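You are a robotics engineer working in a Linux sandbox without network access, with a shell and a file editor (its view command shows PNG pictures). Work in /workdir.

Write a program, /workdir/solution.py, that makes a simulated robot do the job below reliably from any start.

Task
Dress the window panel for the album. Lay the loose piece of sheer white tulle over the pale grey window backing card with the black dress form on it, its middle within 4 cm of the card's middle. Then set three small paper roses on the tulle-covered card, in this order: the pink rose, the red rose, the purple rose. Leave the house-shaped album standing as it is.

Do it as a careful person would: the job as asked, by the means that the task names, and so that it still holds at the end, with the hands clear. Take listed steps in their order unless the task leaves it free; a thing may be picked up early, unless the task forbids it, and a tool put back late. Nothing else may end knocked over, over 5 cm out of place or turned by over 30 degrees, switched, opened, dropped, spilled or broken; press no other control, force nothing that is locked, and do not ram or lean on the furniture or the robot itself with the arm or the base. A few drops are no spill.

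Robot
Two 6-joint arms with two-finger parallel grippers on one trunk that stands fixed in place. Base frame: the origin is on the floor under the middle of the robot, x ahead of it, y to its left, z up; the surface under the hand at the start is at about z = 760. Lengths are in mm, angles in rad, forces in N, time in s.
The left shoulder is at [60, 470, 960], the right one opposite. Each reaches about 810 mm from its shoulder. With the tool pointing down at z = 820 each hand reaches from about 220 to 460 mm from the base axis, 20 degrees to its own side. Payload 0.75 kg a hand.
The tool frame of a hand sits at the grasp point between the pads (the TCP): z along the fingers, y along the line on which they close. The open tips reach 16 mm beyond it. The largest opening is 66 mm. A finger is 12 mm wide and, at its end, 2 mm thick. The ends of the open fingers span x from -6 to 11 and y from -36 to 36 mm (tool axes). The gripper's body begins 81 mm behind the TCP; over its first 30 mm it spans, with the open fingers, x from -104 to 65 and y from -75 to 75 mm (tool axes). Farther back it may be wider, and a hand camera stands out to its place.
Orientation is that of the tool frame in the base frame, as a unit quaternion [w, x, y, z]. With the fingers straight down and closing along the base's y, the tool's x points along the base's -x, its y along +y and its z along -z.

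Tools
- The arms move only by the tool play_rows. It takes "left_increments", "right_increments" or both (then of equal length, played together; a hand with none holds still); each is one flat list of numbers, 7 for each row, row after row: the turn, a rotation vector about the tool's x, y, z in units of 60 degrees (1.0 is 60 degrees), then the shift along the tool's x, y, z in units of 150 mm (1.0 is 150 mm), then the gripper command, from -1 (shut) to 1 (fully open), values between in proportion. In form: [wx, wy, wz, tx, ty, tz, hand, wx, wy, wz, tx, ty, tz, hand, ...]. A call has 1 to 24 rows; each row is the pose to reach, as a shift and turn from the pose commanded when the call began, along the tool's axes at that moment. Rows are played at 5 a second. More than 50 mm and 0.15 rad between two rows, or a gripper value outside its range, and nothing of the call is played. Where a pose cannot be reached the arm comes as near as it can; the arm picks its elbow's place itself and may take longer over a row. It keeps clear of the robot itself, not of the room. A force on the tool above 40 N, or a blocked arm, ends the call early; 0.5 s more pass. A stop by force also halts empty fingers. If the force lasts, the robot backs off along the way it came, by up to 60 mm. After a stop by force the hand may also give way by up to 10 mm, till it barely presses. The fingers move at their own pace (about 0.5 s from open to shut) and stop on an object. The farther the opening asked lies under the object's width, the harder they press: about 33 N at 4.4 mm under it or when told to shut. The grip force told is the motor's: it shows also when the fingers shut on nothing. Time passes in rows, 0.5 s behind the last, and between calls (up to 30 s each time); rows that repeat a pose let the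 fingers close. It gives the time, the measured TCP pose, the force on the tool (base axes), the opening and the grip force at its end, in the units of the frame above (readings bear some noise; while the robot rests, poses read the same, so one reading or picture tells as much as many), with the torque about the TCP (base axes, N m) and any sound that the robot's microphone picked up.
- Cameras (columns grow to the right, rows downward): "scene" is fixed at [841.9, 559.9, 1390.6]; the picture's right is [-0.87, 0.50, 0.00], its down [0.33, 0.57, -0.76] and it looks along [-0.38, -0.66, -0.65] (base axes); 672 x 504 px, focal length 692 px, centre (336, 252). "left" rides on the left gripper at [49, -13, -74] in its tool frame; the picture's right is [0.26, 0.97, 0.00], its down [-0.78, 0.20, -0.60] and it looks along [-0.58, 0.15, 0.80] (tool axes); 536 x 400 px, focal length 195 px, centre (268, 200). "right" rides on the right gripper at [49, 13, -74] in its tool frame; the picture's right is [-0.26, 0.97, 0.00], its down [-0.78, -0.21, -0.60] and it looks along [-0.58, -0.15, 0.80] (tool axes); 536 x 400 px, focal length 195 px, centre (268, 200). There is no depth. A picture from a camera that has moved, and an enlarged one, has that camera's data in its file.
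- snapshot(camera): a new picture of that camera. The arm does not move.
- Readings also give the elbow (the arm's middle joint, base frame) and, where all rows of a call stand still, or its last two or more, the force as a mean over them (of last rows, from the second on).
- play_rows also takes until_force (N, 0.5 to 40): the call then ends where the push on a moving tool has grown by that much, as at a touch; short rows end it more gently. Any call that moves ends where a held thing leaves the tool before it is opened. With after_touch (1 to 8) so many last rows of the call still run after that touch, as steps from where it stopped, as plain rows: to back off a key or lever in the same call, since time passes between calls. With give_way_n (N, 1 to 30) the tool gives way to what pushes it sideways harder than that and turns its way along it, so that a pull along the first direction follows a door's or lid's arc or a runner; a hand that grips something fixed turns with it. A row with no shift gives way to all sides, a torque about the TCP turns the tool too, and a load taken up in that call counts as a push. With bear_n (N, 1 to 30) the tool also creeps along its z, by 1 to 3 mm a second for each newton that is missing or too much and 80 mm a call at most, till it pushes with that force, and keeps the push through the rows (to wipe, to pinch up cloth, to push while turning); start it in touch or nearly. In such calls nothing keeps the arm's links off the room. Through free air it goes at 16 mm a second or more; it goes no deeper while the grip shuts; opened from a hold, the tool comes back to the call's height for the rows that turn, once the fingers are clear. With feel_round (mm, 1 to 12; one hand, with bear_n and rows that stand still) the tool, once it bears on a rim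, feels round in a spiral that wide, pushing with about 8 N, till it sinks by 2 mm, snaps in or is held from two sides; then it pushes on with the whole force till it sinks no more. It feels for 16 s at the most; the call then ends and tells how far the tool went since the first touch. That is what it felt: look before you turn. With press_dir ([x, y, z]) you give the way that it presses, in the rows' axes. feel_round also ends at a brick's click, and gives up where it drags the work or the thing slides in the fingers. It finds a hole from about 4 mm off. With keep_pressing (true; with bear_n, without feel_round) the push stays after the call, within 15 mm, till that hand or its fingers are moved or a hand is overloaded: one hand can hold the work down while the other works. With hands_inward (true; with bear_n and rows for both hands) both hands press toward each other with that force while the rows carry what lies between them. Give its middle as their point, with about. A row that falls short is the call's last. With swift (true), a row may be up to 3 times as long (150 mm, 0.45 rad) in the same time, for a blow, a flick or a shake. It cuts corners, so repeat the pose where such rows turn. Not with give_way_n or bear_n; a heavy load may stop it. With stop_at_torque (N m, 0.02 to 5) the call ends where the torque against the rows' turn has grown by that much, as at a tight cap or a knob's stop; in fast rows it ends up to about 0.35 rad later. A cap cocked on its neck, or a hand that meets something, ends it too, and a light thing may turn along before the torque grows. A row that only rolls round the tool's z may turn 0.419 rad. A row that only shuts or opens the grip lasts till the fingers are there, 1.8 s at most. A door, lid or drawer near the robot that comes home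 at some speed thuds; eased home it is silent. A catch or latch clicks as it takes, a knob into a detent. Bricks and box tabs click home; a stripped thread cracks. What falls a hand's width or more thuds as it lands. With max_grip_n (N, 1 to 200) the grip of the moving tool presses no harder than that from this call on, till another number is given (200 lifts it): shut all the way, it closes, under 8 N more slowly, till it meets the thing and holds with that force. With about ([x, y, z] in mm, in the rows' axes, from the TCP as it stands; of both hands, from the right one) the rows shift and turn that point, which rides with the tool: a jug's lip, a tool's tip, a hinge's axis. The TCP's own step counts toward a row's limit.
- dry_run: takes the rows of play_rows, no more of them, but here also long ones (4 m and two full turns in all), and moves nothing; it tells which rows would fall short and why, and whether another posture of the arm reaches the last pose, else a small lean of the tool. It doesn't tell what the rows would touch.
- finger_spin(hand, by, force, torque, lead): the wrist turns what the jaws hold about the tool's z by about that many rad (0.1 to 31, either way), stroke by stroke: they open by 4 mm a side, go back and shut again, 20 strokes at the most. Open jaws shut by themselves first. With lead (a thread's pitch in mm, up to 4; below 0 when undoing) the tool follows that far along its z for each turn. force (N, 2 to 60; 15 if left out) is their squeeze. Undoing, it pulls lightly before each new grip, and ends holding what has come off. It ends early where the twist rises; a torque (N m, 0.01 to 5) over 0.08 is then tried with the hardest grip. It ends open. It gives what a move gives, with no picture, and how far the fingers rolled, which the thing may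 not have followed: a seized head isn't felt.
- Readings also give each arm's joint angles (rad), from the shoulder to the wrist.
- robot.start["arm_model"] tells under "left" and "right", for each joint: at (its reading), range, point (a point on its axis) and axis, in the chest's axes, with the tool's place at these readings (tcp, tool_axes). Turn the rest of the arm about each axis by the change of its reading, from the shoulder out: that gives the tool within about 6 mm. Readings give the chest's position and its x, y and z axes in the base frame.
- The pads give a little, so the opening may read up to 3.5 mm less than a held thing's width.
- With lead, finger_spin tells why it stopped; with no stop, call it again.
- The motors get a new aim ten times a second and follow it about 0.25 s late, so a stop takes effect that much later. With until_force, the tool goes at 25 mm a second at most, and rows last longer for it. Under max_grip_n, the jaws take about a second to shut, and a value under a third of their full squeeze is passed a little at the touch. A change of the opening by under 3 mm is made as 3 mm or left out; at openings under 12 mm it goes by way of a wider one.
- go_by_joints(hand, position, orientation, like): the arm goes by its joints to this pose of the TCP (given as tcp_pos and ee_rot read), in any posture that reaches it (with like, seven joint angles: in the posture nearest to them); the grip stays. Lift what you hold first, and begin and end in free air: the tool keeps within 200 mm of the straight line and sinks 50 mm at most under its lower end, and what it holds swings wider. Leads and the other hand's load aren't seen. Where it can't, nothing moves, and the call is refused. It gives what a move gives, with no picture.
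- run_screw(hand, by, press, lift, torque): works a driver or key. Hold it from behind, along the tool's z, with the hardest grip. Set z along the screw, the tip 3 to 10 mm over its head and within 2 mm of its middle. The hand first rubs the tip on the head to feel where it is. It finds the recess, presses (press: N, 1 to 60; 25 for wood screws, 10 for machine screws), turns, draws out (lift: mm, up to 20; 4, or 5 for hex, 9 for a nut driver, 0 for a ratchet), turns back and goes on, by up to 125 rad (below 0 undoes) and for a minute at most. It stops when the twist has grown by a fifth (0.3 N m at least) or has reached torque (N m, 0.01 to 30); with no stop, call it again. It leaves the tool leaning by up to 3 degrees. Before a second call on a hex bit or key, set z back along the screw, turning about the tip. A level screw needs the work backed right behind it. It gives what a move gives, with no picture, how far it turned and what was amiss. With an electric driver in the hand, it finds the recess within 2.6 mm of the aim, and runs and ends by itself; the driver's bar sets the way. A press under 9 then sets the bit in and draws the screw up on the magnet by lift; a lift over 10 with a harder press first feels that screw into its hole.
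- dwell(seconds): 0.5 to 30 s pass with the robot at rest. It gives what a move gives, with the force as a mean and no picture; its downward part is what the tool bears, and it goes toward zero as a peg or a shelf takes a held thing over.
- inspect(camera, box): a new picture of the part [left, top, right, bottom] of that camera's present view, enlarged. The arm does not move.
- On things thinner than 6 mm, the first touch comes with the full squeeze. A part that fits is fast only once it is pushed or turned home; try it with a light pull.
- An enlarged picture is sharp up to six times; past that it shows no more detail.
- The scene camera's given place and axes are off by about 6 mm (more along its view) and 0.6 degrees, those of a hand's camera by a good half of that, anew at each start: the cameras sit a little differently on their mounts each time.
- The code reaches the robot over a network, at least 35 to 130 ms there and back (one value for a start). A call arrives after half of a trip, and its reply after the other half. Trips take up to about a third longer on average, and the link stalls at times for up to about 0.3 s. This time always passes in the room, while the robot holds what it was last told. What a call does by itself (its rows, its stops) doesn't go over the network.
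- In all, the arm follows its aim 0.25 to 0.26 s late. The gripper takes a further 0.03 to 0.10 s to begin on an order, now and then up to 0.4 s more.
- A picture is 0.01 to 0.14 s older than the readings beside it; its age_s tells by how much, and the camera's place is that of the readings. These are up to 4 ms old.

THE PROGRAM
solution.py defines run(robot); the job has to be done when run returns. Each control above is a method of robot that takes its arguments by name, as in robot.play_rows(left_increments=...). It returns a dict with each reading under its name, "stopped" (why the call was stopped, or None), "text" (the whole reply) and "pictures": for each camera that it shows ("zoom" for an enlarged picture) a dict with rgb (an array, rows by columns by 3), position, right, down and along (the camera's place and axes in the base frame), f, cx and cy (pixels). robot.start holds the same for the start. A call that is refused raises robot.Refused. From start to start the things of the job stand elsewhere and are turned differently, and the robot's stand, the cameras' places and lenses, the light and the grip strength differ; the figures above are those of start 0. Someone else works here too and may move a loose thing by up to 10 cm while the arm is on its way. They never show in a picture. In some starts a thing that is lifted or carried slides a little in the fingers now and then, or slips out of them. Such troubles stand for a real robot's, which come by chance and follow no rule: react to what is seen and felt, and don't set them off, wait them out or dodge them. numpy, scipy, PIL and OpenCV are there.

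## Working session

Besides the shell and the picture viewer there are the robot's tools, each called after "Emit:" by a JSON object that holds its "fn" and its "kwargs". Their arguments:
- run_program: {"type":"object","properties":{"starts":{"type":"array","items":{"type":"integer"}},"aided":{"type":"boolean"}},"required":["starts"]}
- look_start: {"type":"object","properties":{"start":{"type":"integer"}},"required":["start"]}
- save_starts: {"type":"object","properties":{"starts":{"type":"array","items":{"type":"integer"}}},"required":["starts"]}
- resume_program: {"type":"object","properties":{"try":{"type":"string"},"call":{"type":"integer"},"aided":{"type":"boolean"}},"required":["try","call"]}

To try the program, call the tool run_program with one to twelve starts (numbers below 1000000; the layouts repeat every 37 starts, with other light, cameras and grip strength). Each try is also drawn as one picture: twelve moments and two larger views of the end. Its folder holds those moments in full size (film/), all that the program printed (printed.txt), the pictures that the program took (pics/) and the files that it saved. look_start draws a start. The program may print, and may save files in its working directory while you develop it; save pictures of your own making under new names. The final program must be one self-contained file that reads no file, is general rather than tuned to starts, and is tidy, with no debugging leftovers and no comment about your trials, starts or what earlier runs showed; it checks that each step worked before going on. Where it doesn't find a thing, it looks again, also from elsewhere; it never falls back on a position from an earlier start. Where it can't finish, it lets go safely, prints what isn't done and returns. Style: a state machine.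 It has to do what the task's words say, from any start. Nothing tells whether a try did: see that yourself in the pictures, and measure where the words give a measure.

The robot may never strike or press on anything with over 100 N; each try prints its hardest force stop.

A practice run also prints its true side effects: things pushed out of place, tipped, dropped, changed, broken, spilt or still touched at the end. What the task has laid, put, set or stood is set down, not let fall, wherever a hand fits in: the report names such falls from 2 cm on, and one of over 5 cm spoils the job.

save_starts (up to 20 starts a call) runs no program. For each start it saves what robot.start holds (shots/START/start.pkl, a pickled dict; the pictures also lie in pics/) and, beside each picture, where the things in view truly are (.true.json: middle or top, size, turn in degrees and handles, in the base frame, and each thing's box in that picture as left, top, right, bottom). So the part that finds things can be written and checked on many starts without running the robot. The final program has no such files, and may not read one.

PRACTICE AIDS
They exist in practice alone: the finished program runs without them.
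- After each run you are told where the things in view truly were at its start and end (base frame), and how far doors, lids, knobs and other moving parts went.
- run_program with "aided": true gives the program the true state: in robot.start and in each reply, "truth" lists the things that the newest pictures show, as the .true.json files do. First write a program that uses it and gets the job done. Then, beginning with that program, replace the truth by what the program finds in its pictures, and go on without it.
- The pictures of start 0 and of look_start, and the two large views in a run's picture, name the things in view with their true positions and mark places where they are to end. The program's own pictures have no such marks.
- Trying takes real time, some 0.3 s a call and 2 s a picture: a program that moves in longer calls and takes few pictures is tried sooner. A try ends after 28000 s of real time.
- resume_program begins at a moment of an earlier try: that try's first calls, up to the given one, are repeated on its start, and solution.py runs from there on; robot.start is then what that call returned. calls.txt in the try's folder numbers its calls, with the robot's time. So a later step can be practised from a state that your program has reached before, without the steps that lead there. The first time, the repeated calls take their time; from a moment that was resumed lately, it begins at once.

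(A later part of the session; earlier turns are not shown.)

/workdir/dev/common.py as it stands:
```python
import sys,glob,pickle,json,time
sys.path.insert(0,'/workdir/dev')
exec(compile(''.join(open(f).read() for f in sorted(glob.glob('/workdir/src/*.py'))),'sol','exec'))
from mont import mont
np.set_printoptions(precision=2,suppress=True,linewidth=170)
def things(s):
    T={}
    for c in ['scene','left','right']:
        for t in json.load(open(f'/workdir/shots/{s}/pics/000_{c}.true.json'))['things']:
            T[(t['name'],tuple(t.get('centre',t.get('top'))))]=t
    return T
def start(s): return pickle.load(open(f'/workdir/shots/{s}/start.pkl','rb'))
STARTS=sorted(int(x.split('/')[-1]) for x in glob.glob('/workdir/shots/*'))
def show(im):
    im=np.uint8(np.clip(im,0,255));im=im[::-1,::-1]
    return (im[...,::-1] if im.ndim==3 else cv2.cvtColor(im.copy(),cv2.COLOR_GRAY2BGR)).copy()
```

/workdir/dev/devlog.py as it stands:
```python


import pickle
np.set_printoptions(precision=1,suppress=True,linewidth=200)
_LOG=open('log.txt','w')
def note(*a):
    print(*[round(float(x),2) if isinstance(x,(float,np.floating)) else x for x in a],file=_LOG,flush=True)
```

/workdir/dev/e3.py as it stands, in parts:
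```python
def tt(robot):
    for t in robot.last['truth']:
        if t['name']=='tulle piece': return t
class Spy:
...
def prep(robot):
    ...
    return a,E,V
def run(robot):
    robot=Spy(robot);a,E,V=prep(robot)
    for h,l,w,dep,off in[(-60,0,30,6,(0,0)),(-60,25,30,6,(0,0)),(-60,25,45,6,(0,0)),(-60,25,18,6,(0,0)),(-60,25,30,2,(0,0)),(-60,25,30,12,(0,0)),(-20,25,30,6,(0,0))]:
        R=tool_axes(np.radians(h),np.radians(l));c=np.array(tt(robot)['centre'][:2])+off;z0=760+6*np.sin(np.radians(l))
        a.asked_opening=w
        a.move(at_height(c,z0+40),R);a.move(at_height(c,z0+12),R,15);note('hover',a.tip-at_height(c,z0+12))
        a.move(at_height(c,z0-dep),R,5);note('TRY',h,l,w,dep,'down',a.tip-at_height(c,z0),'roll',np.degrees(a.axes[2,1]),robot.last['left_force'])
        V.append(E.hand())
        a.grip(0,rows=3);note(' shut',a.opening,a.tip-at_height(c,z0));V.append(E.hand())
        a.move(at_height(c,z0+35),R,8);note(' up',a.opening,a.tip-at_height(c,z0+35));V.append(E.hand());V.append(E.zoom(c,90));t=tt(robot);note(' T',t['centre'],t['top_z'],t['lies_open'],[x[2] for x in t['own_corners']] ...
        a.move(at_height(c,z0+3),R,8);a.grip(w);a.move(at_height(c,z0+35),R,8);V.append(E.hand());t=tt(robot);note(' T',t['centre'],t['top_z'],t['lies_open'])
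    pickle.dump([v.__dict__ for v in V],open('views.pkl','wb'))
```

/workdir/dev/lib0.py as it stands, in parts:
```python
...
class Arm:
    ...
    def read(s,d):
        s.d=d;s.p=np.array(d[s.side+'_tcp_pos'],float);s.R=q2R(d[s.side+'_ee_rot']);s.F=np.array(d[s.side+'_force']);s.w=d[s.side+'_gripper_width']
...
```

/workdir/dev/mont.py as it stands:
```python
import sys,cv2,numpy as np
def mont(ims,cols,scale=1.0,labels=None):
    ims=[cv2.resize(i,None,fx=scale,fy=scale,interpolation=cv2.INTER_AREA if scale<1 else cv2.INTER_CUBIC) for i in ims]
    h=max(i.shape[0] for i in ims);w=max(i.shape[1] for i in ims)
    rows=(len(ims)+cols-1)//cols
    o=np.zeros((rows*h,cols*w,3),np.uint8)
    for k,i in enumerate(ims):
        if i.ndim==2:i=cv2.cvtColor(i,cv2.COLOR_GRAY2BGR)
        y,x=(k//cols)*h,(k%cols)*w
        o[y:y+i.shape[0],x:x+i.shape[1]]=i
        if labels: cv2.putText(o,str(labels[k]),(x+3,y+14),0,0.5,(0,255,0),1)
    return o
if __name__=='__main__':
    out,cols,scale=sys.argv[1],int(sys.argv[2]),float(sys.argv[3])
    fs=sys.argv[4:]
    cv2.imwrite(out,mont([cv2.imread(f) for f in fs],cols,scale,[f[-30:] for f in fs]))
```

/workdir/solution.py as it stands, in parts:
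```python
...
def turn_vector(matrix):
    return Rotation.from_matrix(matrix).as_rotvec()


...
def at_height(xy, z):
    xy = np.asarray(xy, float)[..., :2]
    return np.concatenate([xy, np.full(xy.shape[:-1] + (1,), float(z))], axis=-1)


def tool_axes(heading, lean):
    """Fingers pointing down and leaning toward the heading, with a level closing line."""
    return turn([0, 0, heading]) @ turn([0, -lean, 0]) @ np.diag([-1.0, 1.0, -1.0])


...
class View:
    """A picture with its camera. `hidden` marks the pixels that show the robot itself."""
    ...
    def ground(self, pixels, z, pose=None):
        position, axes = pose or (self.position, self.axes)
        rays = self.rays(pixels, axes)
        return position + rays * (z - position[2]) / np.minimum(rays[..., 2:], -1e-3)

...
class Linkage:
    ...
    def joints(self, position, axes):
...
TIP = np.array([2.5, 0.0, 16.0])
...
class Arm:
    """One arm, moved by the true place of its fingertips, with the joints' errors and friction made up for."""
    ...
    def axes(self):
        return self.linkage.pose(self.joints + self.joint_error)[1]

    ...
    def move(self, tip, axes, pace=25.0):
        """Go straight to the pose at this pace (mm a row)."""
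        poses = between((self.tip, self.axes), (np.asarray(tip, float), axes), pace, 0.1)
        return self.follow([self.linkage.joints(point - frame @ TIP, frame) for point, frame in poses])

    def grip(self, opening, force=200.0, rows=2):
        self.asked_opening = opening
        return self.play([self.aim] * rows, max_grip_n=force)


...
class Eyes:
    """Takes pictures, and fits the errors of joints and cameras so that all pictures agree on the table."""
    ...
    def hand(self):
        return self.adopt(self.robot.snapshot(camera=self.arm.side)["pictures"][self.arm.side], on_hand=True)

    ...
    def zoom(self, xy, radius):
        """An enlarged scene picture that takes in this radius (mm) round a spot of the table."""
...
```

```bash
cd /workdir; cat runs/007_start21/log.txt | sed 's/np.float64//g' | cut -c1-200; cat > dev/v.py <<'E'
from common import *
V=pickle.load(open(sys.argv[1]+'/views.pkl','rb'))[int(sys.argv[2]):]
cv2.imwrite('dev/m1.png',mont([cv2.resize(v['rgb'][...,::-1] if v['joints'] is None else v['rgb'][:260,94:442,::-1],(300,225),interpolation=cv2.INTER_AREA) for v in V],int(sys.argv[3])))
E
python3 dev/v.py runs/007_start21 5 5
```

```text
card (array([469.,  39.]), (-0.02617993877991509), 0.9471797943115234) (array([474.,  28.]), (-0.05235987755982974), 0.9432165026664734) 1
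[ 0.   0.   0.1 -0.2  0.3 -0.5] [2.5 0.7 0. ]
card (array([470.,  36.]), (-0.02617993877991509), 0.9439957141876221) (array([485.,  21.]), (-0.05235987755982974), 0.917249321937561) 2
[ 0.2 -0.  -0.  -4.3 -1.4 -0.7] [ 2.7  0.9 -0.3]
card (array([469.,  12.]), (0.0), 0.9492210149765015) (array([469.,  13.]), (0.0), 0.9377435445785522) 2
[ 0.2 -0.1 -0.1 -4.3 -1.1 -0.5] [ 2.7  0.9 -0.3]
card (array([469.,  13.]), (-0.02617993877991509), 0.9474489092826843) (array([464.,   8.]), (0.0), 0.95131915807724) 3
[ 0.5 -0.1  0.  -4.7 -1.   1.1] [2.5 1.  0.1]
cal 150 166 [ 1.8 -1.2  1.3 -5.  -1.   1.5] [0.7 2.4 2.1] (array([469.,  25.]), (0.0), 0.9467672109603882)
hover [ 0.9  2.4 -3.6]
TRY -60 0 30 6 down [ 3.1 -1.9  3. ] roll 0.33 [3.4, -6.5, 16.8]
 shut 0.5 [ 2.1 -4.   3.2]
halted ['chest axes: [[1.0, 0.0, 0.0], [0.0, 1.0, 0.0], [0.0, 0.0, 1.0]]', 'stopped in row 4 (left hand): the held thing left the tool; the commanded pose is now the measured one']
 up 0.0 [ 2.6 -1.9 -8.6]
 T [310.0, 20.0, 763.0] 767.0 1.0 [761.0, 760.0, 760.0, 760.0]
 T [307.0, 20.0, 763.0] 767.0 1.0
hover [-0.9  1.2  0.7]
TRY -60 25 30 6 down [ 1.9 -4.6  2.9] roll -0.23 [-6.9, 10.8, 9.2]
 shut 1.7 [ 3.7 -5.8  3. ]
 up 1.7 [-1.6  1.7  0.8]
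 T [306.0, 16.0, 802.0] 826.0 0.9 [826.0, 812.0, 811.0, 793.0]
 T [308.0, 19.0, 764.0] 779.0 1.0
hover [-0.2  1.5  1.7]
TRY -60 25 45 6 down [ 1.5 -3.5  3. ] roll -0.0 [-3.3, 10.9, 10.4]
 shut 1.9 [ 1.5 -5.6  3.1]
 up 1.9 [ 0.2 -0.9  3.3]
 T [308.0, 16.0, 799.0] 820.0 0.56 [806.0, 771.0, 810.0, 775.0]
 T [309.0, 20.0, 768.0] 780.0 0.95
hover [-0.8  1.7  0.1]
TRY -60 25 18 6 down [ 2.6 -2.9  2.7] roll 0.21 [-5.3, 13.3, 10.6]
 shut 1.7 [ 3.6 -5.2  3.1]
 up 1.7 [-1.6  1.9  0.5]
 T [307.0, 20.0, 792.0] 808.0 0.74 [802.0, 770.0, 803.0, 784.0]
 T [305.0, 16.0, 767.0] 779.0 0.87
hover [-0.5  0.9  1.3]
TRY -60 25 30 2 down [ 1.3 -1.6  2.6] roll 0.15 [-5.9, 12.7, 7.6]
 shut 1.9 [ 2.4 -4.3  3. ]
 up 1.9 [-1.   0.3  2.5]
 T [303.0, 15.0, 800.0] 822.0 0.56 [813.0, 765.0, 821.0, 786.0]
 T [309.0, 19.0, 768.0] 781.0 0.83
hover [0.7 2.1 1. ]
TRY -60 25 30 12 down [ 3.7 -6.2  2.9] roll 0.25 [-5.4, 13.0, 16.9]
 shut 1.7 [ 3.6 -8.5  3.1]
 up 1.7 [-2.3  1.5  1.6]
 T [305.0, 19.0, 800.0] 821.0 0.57 [803.0, 776.0, 816.0, 786.0]
 T [308.0, 19.0, 769.0] 783.0 0.84
hover [-0.3  0.4 -1.8]
TRY -20 25 30 6 down [ 2.2 -4.9  2.9] roll -0.59 [-6.4, 13.8, 11.9]
 shut 1.9 [ 3.2 -7.   2.9]
 up 1.9 [-0.6  1.9  3.1]
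 T [307.0, 19.0, 798.0] 818.0 0.68 [793.0, 796.0, 811.0, 797.0]
 T [309.0, 22.0, 772.0] 792.0 0.84
```

View /workdir/dev/m1.png

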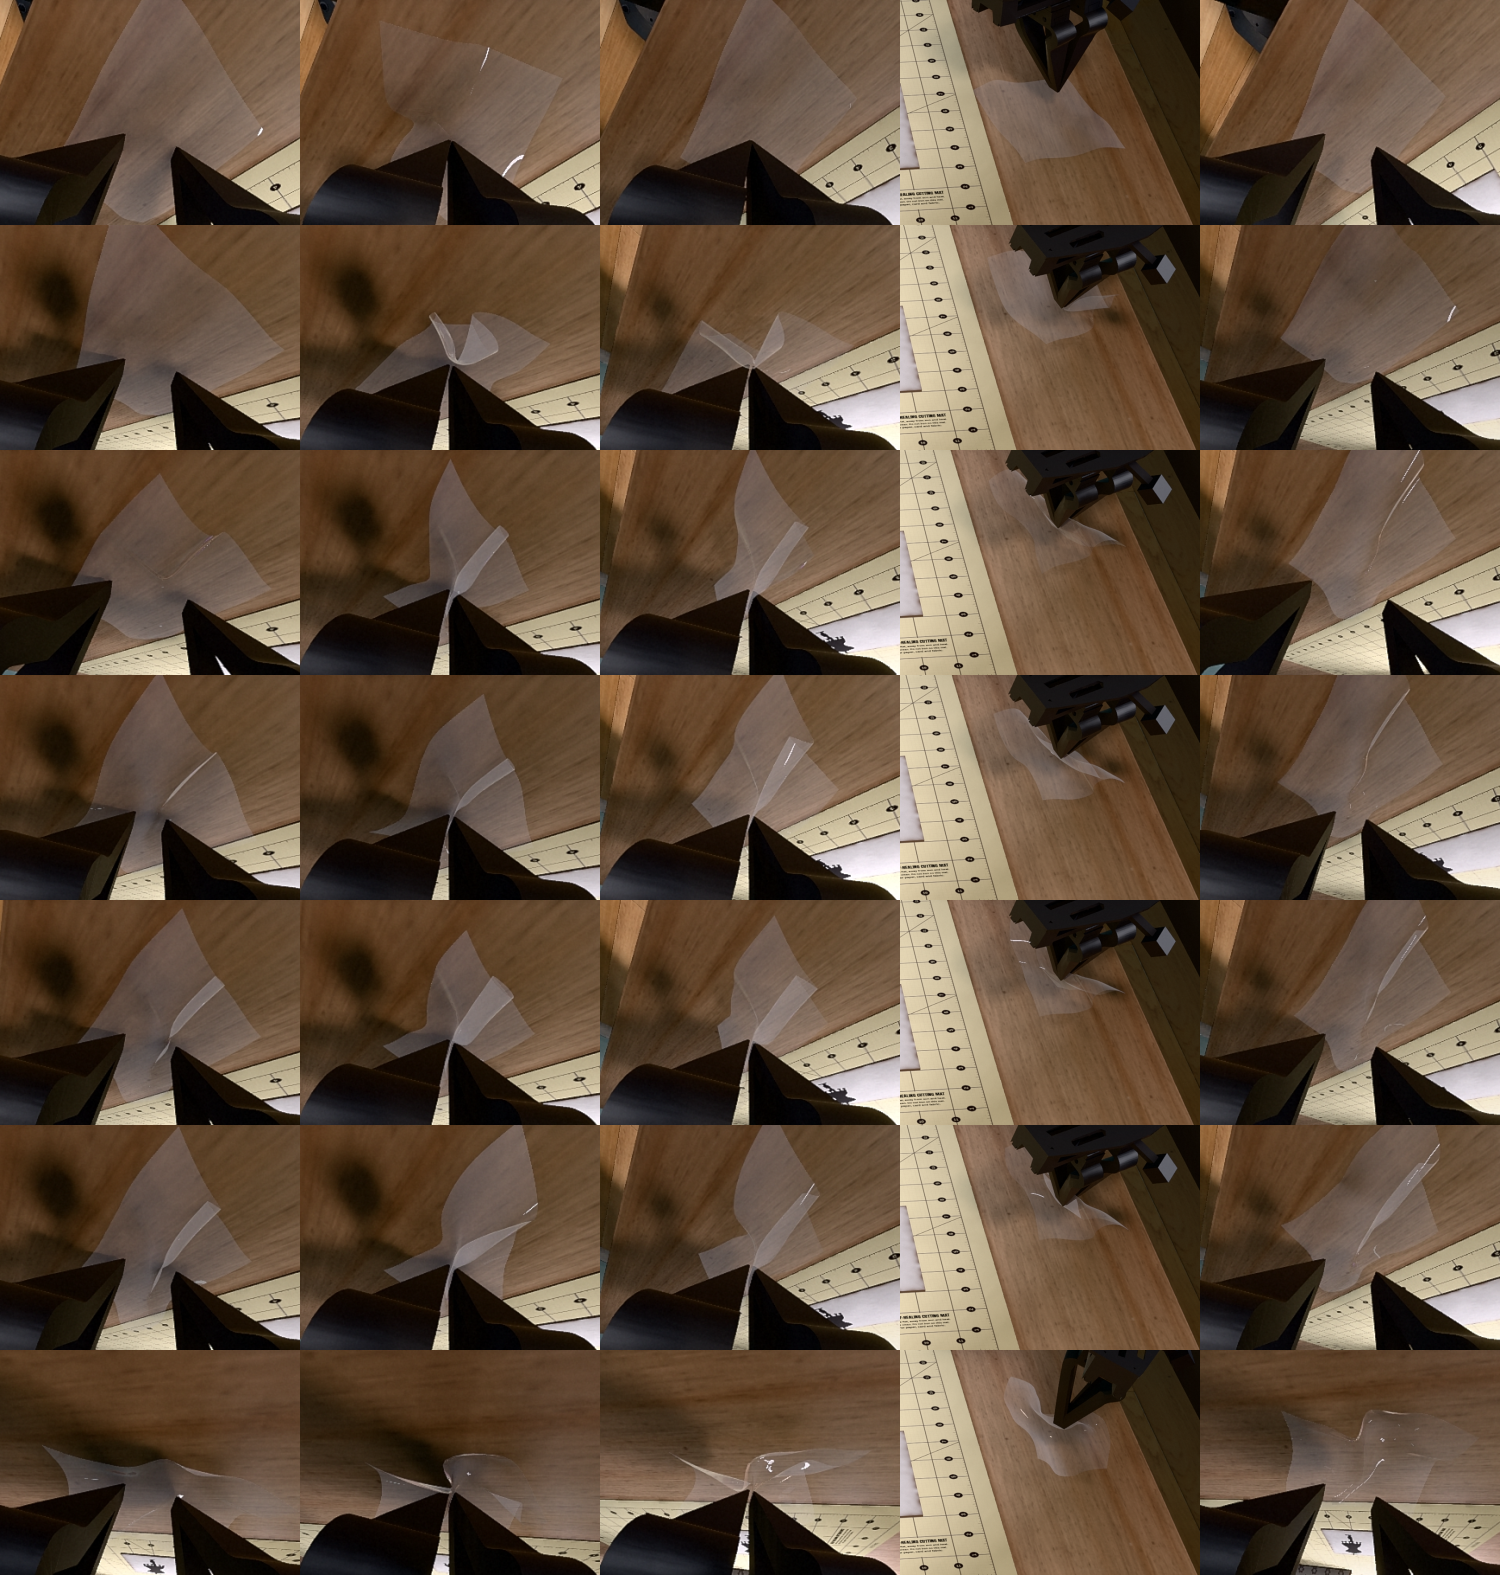

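```bash
cd /workdir; python3 - <<'E'
s=open('dev/e3.py').read()
open('dev/e_prep.py','w').write(s[:s.index('def run(')])
E
cat > dev/e4.py <<'E'
def run(robot):
    k={419.9:0,381.9:1,457.4:2}[robot.start['left_tcp_pos'][0]]
    robot=Spy(robot);a,E,V=prep(robot)
    w=[16,24,32][k]
    for sg,h,l,gf in[((1,1),-50,25,200),((-1,-1),-50,25,8),((1,-1),-50,25,200),((-1,1),-50,10,8)]:
        t=tt(robot);m=np.array(t['centre'][:2]);C=np.array(t['own_corners'])[:,:2];k=C[np.argmax((C-m)@sg)];u=np.array(sg)/2**.5
        R=tool_axes(np.radians(h),np.radians(l));c=k-u*(16+w/2);z0=760+6*np.sin(np.radians(l))
        a.asked_opening=w
        a.move(at_height(c,z0+40),R);a.move(at_height(c,z0+12),R,15)
        a.move(at_height(c,z0-4),R,5);note('TRY',sg,l,w,gf,'down',a.tip-at_height(c,z0),'roll',np.degrees(a.axes[2,1]))
        V.append(E.hand())
        a.grip(0,gf,rows=5);note(' shut',a.opening);V.append(E.hand())
        a.move(at_height(c,z0+30),R,8);V.append(E.zoom(m,90));t=tt(robot);note(' T',a.opening,t['centre'],t['top_z'],t['lies_open'],[x[2] for x in t['own_corners']])
        a.move(at_height(c+u*5,z0+3),R,8);a.grip(w+10);a.move(at_height(c,z0+45),R,8);V.append(E.hand());V.append(E.zoom(m,90));t=tt(robot);note(' T',t['centre'],t['top_z'],t['lies_open'],[x[2] for x in t['own_corners']])
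    pickle.dump([v.__dict__ for v in V],open('views.pkl','wb'))
E
cat src/*.py dev/devlog.py dev/e_prep.py dev/e4.py > solution.py
```

```text
(no output)
```

Emit:
{"fn": "run_program", "kwargs": {"starts": [21,15,11], "aided": true}}

```text
start 21: the program ran to its end; ended at 79 s after 63 calls; force stops 0; side effects: none; picture: runs/008_start21/film.png
truly, at the start (base frame, mm): tulle piece middle [304.0, 17.0, 763.0], its own corners [[258.0, 71.0, 760.0], [266.0, -36.0, 760.0], [348.0, -36.0, 760.0], [340.0, 71.0, 760.0]], 100% lying open; window backing top [467.0, 22.0, 763.0], turned -92.0 degrees; paper rose middle [340.0, 215.0, 764.0], turned 113.0 degrees; paper rose middle [568.0, 324.0, 764.0], turned -54.0 degrees; paper rose middle [397.0, 228.0, 764.0], turned -57.0 degrees; mini album middle [645.0, -120.0, 865.0], turned 94.0 degrees; window backing middle [467.0, 22.0, 762.0], turned -90.0 degrees; craft mat top [527.0, -68.0, 761.0], turned -90.0 degrees; dotted album page middle [643.0, -121.0, 850.0], turned to 1.4 degrees (shut 0.0, open 255.0); flowered album page middle [661.0, -123.0, 850.0], turned to 9.3 degrees (shut 0.0, open 255.0); small tulle bow middle [691.0, -80.0, 969.0], its own corners [[699.0, -104.0, 994.0], [698.0, -83.0, 998.0], [699.0, -59.0, 994.0], [698.0, -114.0, 986.0]], 23% lying open; striped album page middle [666.0, -126.0, 847.0], turned to 7.9 degrees (shut 0.0, open 255.0); large tulle bow middle [687.0, -171.0, 955.0], its own corners [[691.0, -113.0, 946.0], [690.0, -183.0, 977.0], [693.0, -199.0, 923.0], [685.0, -224.0, 931.0]], 33% lying open; album cover middle [697.0, -125.0, 859.0], turned to 24.3 degrees (shut 0.0, open 255.0); card tag middle [758.0, 230.0, 761.0], turned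 -92.0 degrees; card tag middle [763.0, 306.0, 761.0], turned -86.0 degrees
truly, at the end (base frame, mm): tulle piece middle [278.0, -10.0, 763.0], its own corners [[214.0, 18.0, 757.0], [267.0, -75.0, 760.0], [341.0, -40.0, 760.0], [287.0, 53.0, 760.0]], 100% lying open; window backing top [467.0, 22.0, 763.0], turned -92.0 degrees; paper rose middle [340.0, 215.0, 764.0], turned 113.0 degrees; paper rose middle [568.0, 324.0, 764.0], turned -54.0 degrees; paper rose middle [397.0, 228.0, 764.0], turned -57.0 degrees; mini album middle [645.0, -120.0, 865.0], turned 94.0 degrees; window backing middle [467.0, 22.0, 762.0], turned -90.0 degrees; craft mat top [527.0, -68.0, 761.0], turned -90.0 degrees; dotted album page middle [643.0, -121.0, 850.0], turned to 1.4 degrees (shut 0.0, open 255.0)
truly, parts that move: dotted album page turns from 0 (shut) to 255 (open) degrees: 1.4 at the start, 1.4 to 1.4 on the way, 1.4 at the end; flowered album page turns from 0 (shut) to 255 (open) degrees: 9.3 at the start, 9.3 to 9.3 on the way, 9.3 at the end; striped album page turns from 0 (shut) to 255 (open) degrees: 7.9 at the start, 7.9 to 7.9 on the way, 7.9 at the end; album cover turns from 0 (shut) to 255 (open) degrees: 24.3 at the start, 24.3 to 24.3 on the way, 24.3 at the end; small tulle bow knot turns from 0 (shut) to 188 (open) degrees: -0.1 at the start, -0.1 to -0.1 on the way, -0.1 at the end; large tulle bow knot turns from 0 (shut) to 188 (open) degrees: -0.3 at the start, -0.3 to -0.3 on the way, -0.3 at the end

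start 15: the program ran to its end; ended at 81 s after 63 calls; force stops 0; side effects: none; picture: runs/008_start15/film.png
truly, at the start (base frame, mm): tulle piece middle [304.0, 17.0, 763.0], its own corners [[258.0, 71.0, 760.0], [266.0, -36.0, 760.0], [348.0, -36.0, 760.0], [340.0, 71.0, 760.0]], 100% lying open; window backing top [467.0, 22.0, 763.0], turned -92.0 degrees; paper rose middle [343.0, 167.0, 764.0], turned -48.0 degrees; paper rose middle [514.0, 346.0, 764.0], turned -9.0 degrees; paper rose middle [388.0, 292.0, 764.0], turned -123.0 degrees; mini album middle [529.0, -200.0, 866.0], turned 20.0 degrees; large tulle bow knot middle [493.0, -244.0, 954.0], turned to -0.2 degrees (shut 0.0, open 188.0); large tulle bow middle [492.0, -253.0, 956.0], its own corners [[549.0, -241.0, 946.0], [481.0, -259.0, 978.0], [467.0, -267.0, 923.0], [440.0, -266.0, 932.0]], 33% lying open; dotted album page middle [528.0, -199.0, 850.0], turned to 2.8 degrees (shut 0.0, open 255.0); flowered album page middle [531.0, -216.0, 850.0], turned to 9.6 degrees (shut 0.0, open 255.0); striped album page middle [529.0, -222.0, 847.0], turned to 8.4 degrees (shut 0.0, open 255.0); album cover middle [539.0, -252.0, 860.0], turned to 24.8 degrees (shut 0.0, open 255.0); small tulle bow knot middle [580.0, -228.0, 954.0], turned to -0.1 degrees (shut 0.0, open 188.0); small tulle bow middle [580.0, -232.0, 969.0], its own corners [[560.0, -246.0, 995.0], [579.0, -239.0, 999.0], [603.0, -234.0, 994.0], [549.0, -248.0, 987.0]], 23% lying open; craft mat top [527.0, -68.0, 761.0], turned -90.0 degrees; window backing middle [467.0, 22.0, 762.0], turned -90.0 degrees
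truly, at the end (base frame, mm): tulle piece middle [305.0, -20.0, 767.0], its own corners [[274.0, 44.0, 760.0], [265.0, -62.0, 760.0], [330.0, -82.0, 765.0], [353.0, 20.0, 760.0]], 99% lying open; window backing top [467.0, 22.0, 763.0], turned -92.0 degrees; paper rose middle [343.0, 167.0, 764.0], turned -48.0 degrees; paper rose middle [514.0, 346.0, 764.0], turned -9.0 degrees; paper rose middle [388.0, 292.0, 764.0], turned -123.0 degrees; mini album middle [529.0, -200.0, 866.0], turned 20.0 degrees; window backing middle [467.0, 22.0, 762.0], turned -90.0 degrees; craft mat top [527.0, -68.0, 761.0], turned -90.0 degrees; large tulle bow middle [492.0, -253.0, 956.0], its own corners [[549.0, -241.0, 946.0], [481.0, -259.0, 978.0], [467.0, -267.0, 923.0], [440.0, -266.0, 932.0]], 33% lying open; large tulle bow knot middle [493.0, -244.0, 954.0], turned to -0.2 degrees (shut 0.0, open 188.0); dotted album page middle [528.0, -199.0, 850.0], turned to 2.8 degrees (shut 0.0, open 255.0); flowered album page middle [531.0, -216.0, 850.0], turned to 9.6 degrees (shut 0.0, open 255.0); striped album page middle [529.0, -222.0, 847.0], turned to 8.4 degrees (shut 0.0, open 255.0); small tulle bow middle [580.0, -232.0, 969.0], its own corners [[560.0, -246.0, 995.0], [579.0, -239.0, 999.0], [603.0, -234.0, 994.0], [549.0, -248.0, 987.0]], 23% lying open; small tulle bow knot middle [580.0, -228.0, 954.0], turned to -0.1 degrees (shut 0.0, open 188.0); album cover middle [539.0, -252.0, 860.0], turned to 24.8 degrees (shut 0.0, open 255.0)
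truly, parts that move: large tulle bow knot turns from 0 (shut) to 188 (open) degrees: -0.2 at the start, -0.2 to -0.2 on the way, -0.2 at the end; dotted album page turns from 0 (shut) to 255 (open) degrees: 2.8 at the start, 2.8 to 2.8 on the way, 2.8 at the end; flowered album page turns from 0 (shut) to 255 (open) degrees: 9.6 at the start, 9.6 to 9.6 on the way, 9.6 at the end; striped album page turns from 0 (shut) to 255 (open) degrees: 8.4 at the start, 8.4 to 8.4 on the way, 8.4 at the end; album cover turns from 0 (shut) to 255 (open) degrees: 24.8 at the start, 24.8 to 24.8 on the way, 24.8 at the end; small tulle bow knot turns from 0 (shut) to 188 (open) degrees: -0.1 at the start, -0.1 to -0.1 on the way, -0.1 at the end

start 11: the program ran to its end; ended at 82 s after 63 calls; force stops 0; side effects: none; picture: runs/008_start11/film.png
truly, at the start (base frame, mm): tulle piece middle [304.0, 17.0, 763.0], its own corners [[258.0, 71.0, 760.0], [266.0, -36.0, 760.0], [348.0, -36.0, 760.0], [340.0, 71.0, 760.0]], 100% lying open; window backing top [467.0, 22.0, 763.0], turned -92.0 degrees; paper rose middle [408.0, 325.0, 764.0], turned -45.0 degrees; paper rose middle [650.0, 285.0, 764.0], turned 154.0 degrees; paper rose middle [322.0, 127.0, 764.0], turned -143.0 degrees; mini album middle [561.0, -200.0, 866.0], turned -124.0 degrees; small tulle bow middle [501.0, -204.0, 969.0], its own corners [[509.0, -180.0, 995.0], [498.0, -197.0, 999.0], [481.0, -215.0, 994.0], [516.0, -172.0, 987.0]], 22% lying open; small tulle bow knot middle [504.0, -207.0, 954.0], turned to -0.2 degrees (shut 0.0, open 188.0); album cover middle [523.0, -164.0, 860.0], turned to 24.8 degrees (shut 0.0, open 255.0); large tulle bow middle [560.0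, -135.0, 956.0], its own corners [[521.0, -178.0, 946.0], [566.0, -124.0, 978.0], [573.0, -109.0, 923.0], [595.0, -95.0, 932.0]], 33% lying open; large tulle bow knot middle [565.0, -144.0, 954.0], turned to -0.2 degrees (shut 0.0, open 188.0); striped album page middle [548.0, -182.0, 847.0], turned to 8.5 degrees (shut 0.0, open 255.0); flowered album page middle [550.0, -188.0, 850.0], turned to 9.6 degrees (shut 0.0, open 255.0); dotted album page middle [563.0, -200.0, 850.0], turned to 2.8 degrees (shut 0.0, open 255.0); card tag middle [577.0, -149.0, 825.0], turned -134.0 degrees; craft mat top [527.0, -68.0, 761.0], turned -90.0 degrees
truly, at the end (base frame, mm): tulle piece middle [319.0, 36.0, 767.0], its own corners [[268.0, 75.0, 778.0], [297.0, -17.0, 761.0], [375.0, -4.0, 767.0], [332.0, 91.0, 760.0]], 87% lying open; window backing top [467.0, 22.0, 763.0], turned -92.0 degrees; paper rose middle [408.0, 325.0, 764.0], turned -45.0 degrees; paper rose middle [650.0, 285.0, 764.0], turned 154.0 degrees; paper rose middle [322.0, 127.0, 764.0], turned -143.0 degrees; mini album middle [561.0, -200.0, 866.0], turned -124.0 degrees; window backing middle [467.0, 22.0, 762.0], turned -90.0 degrees; craft mat top [527.0, -68.0, 761.0], turned -90.0 degrees; album cover middle [523.0, -164.0, 860.0], turned to 24.8 degrees (shut 0.0, open 255.0); small tulle bow middle [501.0, -204.0, 969.0], its own corners [[509.0, -180.0, 995.0], [498.0, -197.0, 999.0], [481.0, -215.0, 994.0], [516.0, -172.0, 987.0]], 22% lying open; striped album page middle [548.0, -182.0, 847.0], turned to 8.5 degrees (shut 0.0, open 255.0); card tag middle [577.0, -149.0, 825.0], turned -134.0 degrees; large tulle bow middle [560.0, -135.0, 956.0], its own corners [[521.0, -178.0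, 946.0], [566.0, -124.0, 978.0], [573.0, -109.0, 923.0], [595.0, -95.0, 932.0]], 33% lying open; flowered album page middle [550.0, -188.0, 850.0], turned to 9.6 degrees (shut 0.0, open 255.0); large tulle bow knot middle [565.0, -144.0, 954.0], turned to -0.2 degrees (shut 0.0, open 188.0); dotted album page middle [563.0, -200.0, 850.0], turned to 2.8 degrees (shut 0.0, open 255.0)
truly, parts that move: small tulle bow knot turns from 0 (shut) to 188 (open) degrees: -0.2 at the start, -0.2 to -0.2 on the way, -0.2 at the end; album cover turns from 0 (shut) to 255 (open) degrees: 24.8 at the start, 24.8 to 24.8 on the way, 24.8 at the end; large tulle bow knot turns from 0 (shut) to 188 (open) degrees: -0.2 at the start, -0.2 to -0.2 on the way, -0.2 at the end; striped album page turns from 0 (shut) to 255 (open) degrees: 8.5 at the start, 8.5 to 8.5 on the way, 8.5 at the end; flowered album page turns from 0 (shut) to 255 (open) degrees: 9.6 at the start, 9.6 to 9.6 on the way, 9.6 at the end; dotted album page turns from 0 (shut) to 255 (open) degrees: 2.8 at the start, 2.8 to 2.8 on the way, 2.8 at the end
```

```bash
cd /workdir; for s in 21 15 11; do grep -A99 '^cal' runs/008_start$s/log.txt | sed 's/np.float64//g; s/\.0//g; s/halted.*hand)/halted/; s/; the comm.*//' | tr '\n' ' ' | sed 's/TRY/\n/g'; echo; done; python3 - <<'E'
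import sys;sys.path.insert(0,'dev')
from common import *
I=[]
for s in(21,15,11):
    V=pickle.load(open(f'runs/008_start{s}/views.pkl','rb'))[5:]
    I+=[cv2.resize(v['rgb'][20:220,134:402,::-1],(220,165),interpolation=cv2.INTER_AREA) for i,v in enumerate(V) if i%5<2]
cv2.imwrite('dev/m1.png',np.uint8(255*(mont(I,8)/255)**.7))
E
```

```text
cal 148 166 [ 1.5 -1.   1.1 -5.  -0.8  1.6] [0.9 1.7 1.4] (array([467.,  23.]), (0), 0.9483165740966797) 
 (1, 1) 25 16 200 down [ 3.4 -1.8  2.2] roll 0.28  shut 1.7  T 0.7 [313, 18, 763] 766 1 [760, 760, 760, 760]  T [304, 12, 763] 766 1 [760, 760, 760, 760] 
 (-1, -1) 25 16 8 down [ 2.5 -1.5  2.3] roll 0.38  shut 0  T 0 [297, 16, 763] 766 1 [760, 760, 760, 760]  T [287, 7, 763] 766 1 [760, 760, 760, 760] 
 (1, -1) 25 16 200 down [ 3.7 -3.6  2.6] roll -02  shut 0  T 0 [286, -3, 763] 766 1 [758, 760, 760, 760]  T [278, -11, 763] 766 1 [757, 760, 760, 760] halted ['chest position: [0.1, -0.1, 959.9]', 'chest axes: [[1, 0, 0], [0, 1, 0], [0, 0, 1]]'] 
 (-1, 1) 10 16 8 down [3.3 1.2 2.1] roll 0.66  shut 0  T 0 [269, -18, 763] 766 1 [757, 760, 760, 760] halted ['chest position: [0.1, -0.1, 959.9]', 'chest axes: [[1, 0, 0], [0, 1, 0], [0, 0, 1]]']  T [278, -10, 763] 766 1 [757, 760, 760, 760] 
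cal 154 168 [-0.  -0.7  1.   0.  -1.2  5.7] [ 0.9  1.  -2.3] (array([468.,  26.]), (0), 0.9476860761642456) 
 (1, 1) 25 24 200 down [ 3.4 -4.8  2.6] roll 0.18  shut 0  T 0 [322, 17, 763] 767 1 [760, 760, 762, 760]  T [311, 8, 763] 767 1 [760, 760, 762, 760] 
 (-1, -1) 25 24 8 down [ 1.7 -1.4  3.3] roll 0.43  shut 1.5  T 1.5 [298, 1, 780] 797 0.88 [784, 777, 760, 760]  T [301, 6, 766] 774 1 [760, 760, 760, 760] 
 (1, -1) 25 24 200 down [ 3.6 -3.8  3.1] roll 0.24  shut 1.8  T 1.8 [312, 15, 784] 802 0.79 [766, 760, 783, 799]  T [304, -2, 768] 775 0.99 [760, 760, 763, 760] 
 (-1, 1) 10 24 8 down [3.  0.2 2.6] roll 0.46  shut 0  T 0 [299, -25, 767] 777 0.99 [760, 760, 765, 760]  T [305, -20, 767] 777 0.99 [760, 760, 765, 760] 
cal 151 168 [ 1.  -0.8  0.7 -4.2 -0.1  0.9] [ 2.4 -2.9 -3.5] (array([465.,  22.]), (0), 0.9488059878349304) 
 (1, 1) 25 32 200 down [ 3.5 -0.2  1. ] roll 0.62  shut 1.7  T 1.7 [311, 23, 794] 815 0.9 [782, 786, 814, 779]  T [304, 19, 764] 770 1 [760, 760, 760, 760] 
 (-1, -1) 25 32 8 down [ 3.8 -1.1  0.4] roll 0.53  shut 1.7  T 1.7 [295, 15, 782] 807 0.79 [798, 773, 767, 760]  T [301, 22, 767] 779 0.98 [773, 760, 760, 760] 
 (1, -1) 25 32 200 down [ 2.9 -0.2  0.9] roll 0.45  shut 1.4  T 1.4 [315, 31, 794] 827 0.7 [818, 760, 778, 823]  T [306, 20, 767] 779 0.94 [773, 760, 766, 760] 
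 (-1, 1) 10 32 8 down [3.6 1.3 0.8] roll 0.66  shut 1.7  T 1.7 [313, 26, 802] 829 0.74 [801, 801, 825, 786]  T [319, 36, 767] 782 0.87 [778, 761, 767, 760] 
```

View /workdir/dev/m1.png

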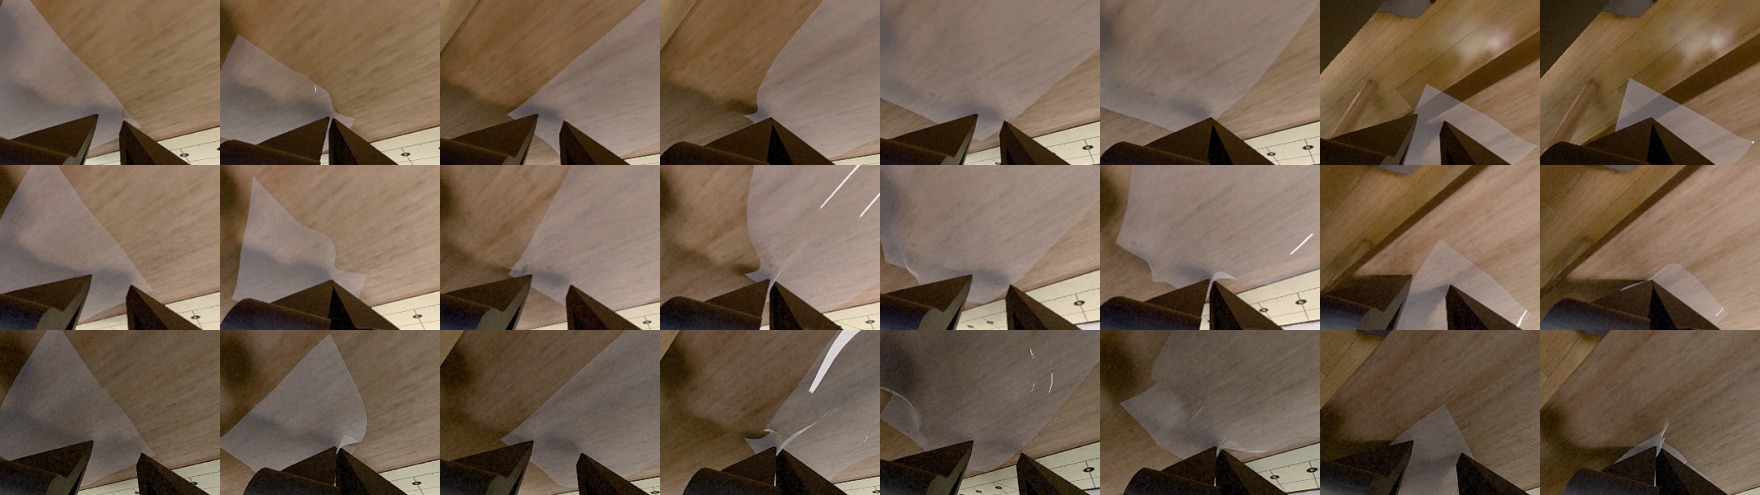

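```bash
cd /workdir; python3 - <<'E'
import sys;sys.path.insert(0,'dev')
from common import *
for s,px in((2,(452,318)),(39,(443,820)),(76,(436,316)),(1,(340,132)),(1,(10,152))):
    v=View(start(s)['pictures']['scene']);print(s,v.ground(px,833))
for s,px in((2,(451,333)),(39,(443,334)),(76,(435,330)),(1,(340,155)),(1,(10,173))):
    v=View(start(s)['pictures']['scene']);print(s,v.ground(px,790),v.ground(px,775))
E
cat > dev/e5.py <<'E'
def dry(robot,a,tip,R):
    o,F=a.aim;rows=[]
    for p in (at_height(tip,930),np.array(tip,float)):
        p=p-R@TIP;rows+=list(np.r_[turn_vector(F.T@R)/(np.pi/3),(p-o)@F/150,0.3])
    return robot.dry_run(left_increments=[float(x) for x in rows])
def run(robot):
    robot=Spy(robot);a=Arm(robot,'left');E=Eyes(robot,a);V=[];D=[]
    V.append(E.zoom([130,560],90))
    rng=np.random.default_rng(1)
    while len(D)<450:
        tip=[rng.uniform(60,290),rng.uniform(150,760),762];h=rng.uniform(-3.14,3.14);l=rng.uniform(-.5,.9)
        if tip[0]<150 and tip[1]<590: continue
        R=tool_axes(h,l);q=a.linkage.joints(tip-R@TIP,R)
        if abs(q[5])>2.9 or abs(q[3])>2 or not .2<q[4]<2.15 or q[2]>2.85: continue
        d=dry(robot,a,tip,R);D.append((tip,h,l,d['text']))
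    note(d.keys())
    for tip,h,l in(([300,620,900],60,0),([290,700,830],150,15),([260,700,800],190,25)):
        ok=a.move(tip,tool_axes(np.radians(h),np.radians(l)));note(ok,robot.last['text'] if not ok else '',a.joints)
        V.append(E.hand());note([t['centre'] for t in robot.last['truth'] if t['name']=='paper rose'])
        if not ok: break
    pickle.dump([v.__dict__ for v in V],open('views.pkl','wb'));pickle.dump(D,open('dry.pkl','wb'))
E
cat src/*.py dev/devlog.py dev/e_prep.py dev/e5.py > solution.py
```

```text
2 [172.05 607.18 833.  ]
39 [ 126.95 1171.01  833.  ]
76 [187.82 603.7  833.  ]
1 [181.39 -54.89 833.  ]
1 [ 158.56 -561.96  833.  ]
2 [167.54 606.35 790.  ] [165.9  598.09 775.  ]
39 [176.78 602.42 790.  ] [175.16 597.29 775.  ]
76 [183.86 604.11 790.  ] [182.78 596.86 775.  ]
1 [188.46 -55.65 790.  ] [173.17 -53.46 775.  ]
1 [ 159.16 -577.36  790.  ] [ 143.31 -585.12  775.  ]
```

Emit:
{"fn": "run_program", "kwargs": {"starts": [2], "aided": true}}

```text
start 2: the program ran to its end; ended at 62 s after 457 calls; force stops 0; side effects: none; picture: runs/009_start2/film.png
truly, at the start (base frame, mm): tulle piece middle [203.0, 298.0, 763.0], its own corners [[132.0, 303.0, 760.0], [214.0, 234.0, 760.0], [272.0, 291.0, 760.0], [190.0, 361.0, 760.0]], 100% lying open; window backing top [315.0, 416.0, 763.0], turned -47.0 degrees; paper rose middle [81.0, 730.0, 764.0], turned 35.0 degrees; mini album middle [606.0, 344.0, 866.0], turned 34.0 degrees; window backing middle [315.0, 416.0, 762.0], turned -45.0 degrees; craft mat top [421.0, 395.0, 761.0], turned -45.0 degrees; large tulle bow knot middle [582.0, 294.0, 954.0], turned to -0.7 degrees (shut 0.0, open 188.0); large tulle bow middle [583.0, 284.0, 955.0], its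 own corners [[635.0, 309.0, 946.0], [574.0, 275.0, 977.0], [561.0, 265.0, 923.0], [536.0, 259.0, 932.0]], 33% lying open; dotted album page middle [604.0, 345.0, 850.0], turned to 2.7 degrees (shut 0.0, open 255.0); flowered album page middle [612.0, 329.0, 850.0], turned to 9.6 degrees (shut 0.0, open 255.0); striped album page middle [611.0, 323.0, 847.0], turned to 8.5 degrees (shut 0.0, open 255.0); small tulle bow knot middle [662.0, 330.0, 954.0], turned to -0.5 degrees (shut 0.0, open 188.0); small tulle bow middle [663.0, 325.0, 969.0], its own corners [[647.0, 306.0, 995.0], [664.0, 318.0, 998.0], [686.0, 329.0, 994.0], [637.0, 302.0, 987.0]], 23% lying open; album cover middle [628.0, 297.0, 860.0], turned to 24.8 degrees (shut 0.0, open 255.0); card tag middle [429.0, 719.0, 761.0], turned -42.0 degrees; glue bottle middle [558.0, 738.0, 855.0], turned -32.0 degrees
truly, at the end (base frame, mm): tulle piece middle [203.0, 298.0, 763.0], its own corners [[132.0, 303.0, 760.0], [214.0, 234.0, 760.0], [272.0, 291.0, 760.0], [190.0, 361.0, 760.0]], 100% lying open; paper rose middle [81.0, 730.0, 764.0], turned 35.0 degrees; mini album middle [606.0, 344.0, 866.0], turned 34.0 degrees; card tag middle [323.0, 827.0, 761.0], turned -41.0 degrees; card tag middle [429.0, 719.0, 761.0], turned -42.0 degrees; desk caddy middle [535.0, 782.0, 865.0], turned -32.0 degrees; window backing middle [315.0, 416.0, 762.0], turned -45.0 degrees; craft mat top [421.0, 395.0, 761.0], turned -45.0 degrees; desk lamp head middle [439.0, 873.0, 1141.0], turned to 0.0 degrees (shut 0.0, open 50.0)
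truly, parts that move: large tulle bow knot turns from 0 (shut) to 188 (open) degrees: -0.7 at the start, -0.7 to -0.7 on the way, -0.7 at the end; dotted album page turns from 0 (shut) to 255 (open) degrees: 2.7 at the start, 2.7 to 2.7 on the way, 2.7 at the end; flowered album page turns from 0 (shut) to 255 (open) degrees: 9.6 at the start, 9.6 to 9.6 on the way, 9.6 at the end; striped album page turns from 0 (shut) to 255 (open) degrees: 8.5 at the start, 8.5 to 8.5 on the way, 8.5 at the end; small tulle bow knot turns from 0 (shut) to 188 (open) degrees: -0.5 at the start, -0.5 to -0.5 on the way, -0.5 at the end; album cover turns from 0 (shut) to 255 (open) degrees: 24.8 at the start, 24.8 to 24.8 on the way, 24.8 at the end; desk lamp head turns from 0 (shut) to 50 (open) degrees: 0 at the start, 0 to 0 on the way, 0 at the end
```

```bash
cd /workdir; grep -v '^right_\|^chest' runs/009_start2/log.txt | cut -c1-300; python3 - <<'E'
import sys,re,collections;sys.path.insert(0,'dev')
from common import *
D=pickle.load(open('runs/009_start2/dry.pkl','rb'))
C=collections.Counter(re.sub(r'-?[\d.]+','#',d[3]) for d in D)
for k,n in C.most_common(14):print(n,repr(k[:330]))
V=pickle.load(open('runs/009_start2/views.pkl','rb'))
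cv2.imwrite('dev/m1.png',np.uint8(255*(mont([cv2.resize(v['rgb'][...,::-1],(450,336)) for v in V],4)/255)**.7))
E
```

```text
dict_keys(['stopped', 'text', 'left hand would fall short', 'truth', 'pictures'])
True  [ 0.6 -1.5  2.  -0.   1.1 -0.5]
[[81.0, 730.0, 764.0]]
True  [ 0.6 -1.2  1.9  0.3  1.  -2.2]
[[81.0, 730.0, 764.0]]
True  [ 0.7 -1.   1.8  0.2  1.2 -2.7]
[[81.0, 730.0, 764.0]]
211 'every row is in reach'
122 "left hand would fall short: row # (row #: the arm would meet the robot's body; short by # mm and # rad; no clear posture reaches the last pose from here)"
68 "left hand would fall short: row # (row #: the arm would meet the robot's body; short by # mm and # rad; no clear posture reaches the last pose from here; it does with the tool turned by [#, #, #] rad about the base axes)"
27 'left hand would fall short: row #, # (row #: joint # at its end (# is at the shoulder); short by # mm and # rad; another posture of the arm reaches the last pose)'
13 'left hand would fall short: row #, # (row #: joint # at its end (# is at the shoulder); short by # mm and # rad; no clear posture reaches the last pose from here)'
7 'left hand would fall short: row #, # (row #: joint # at its end (# is at the shoulder); short by # mm and # rad; no clear posture reaches the last pose from here; it does with the tool turned by [#, #, #] rad about the base axes)'
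1 "left hand would fall short: row #, # (row #: the arm would meet the robot's body; short by # mm and # rad; no clear posture reaches the last pose from here)"
1 "left hand would fall short: row # (row #: the arm would meet the robot's body; short by # mm and # rad; another posture of the arm reaches the last pose)"
```

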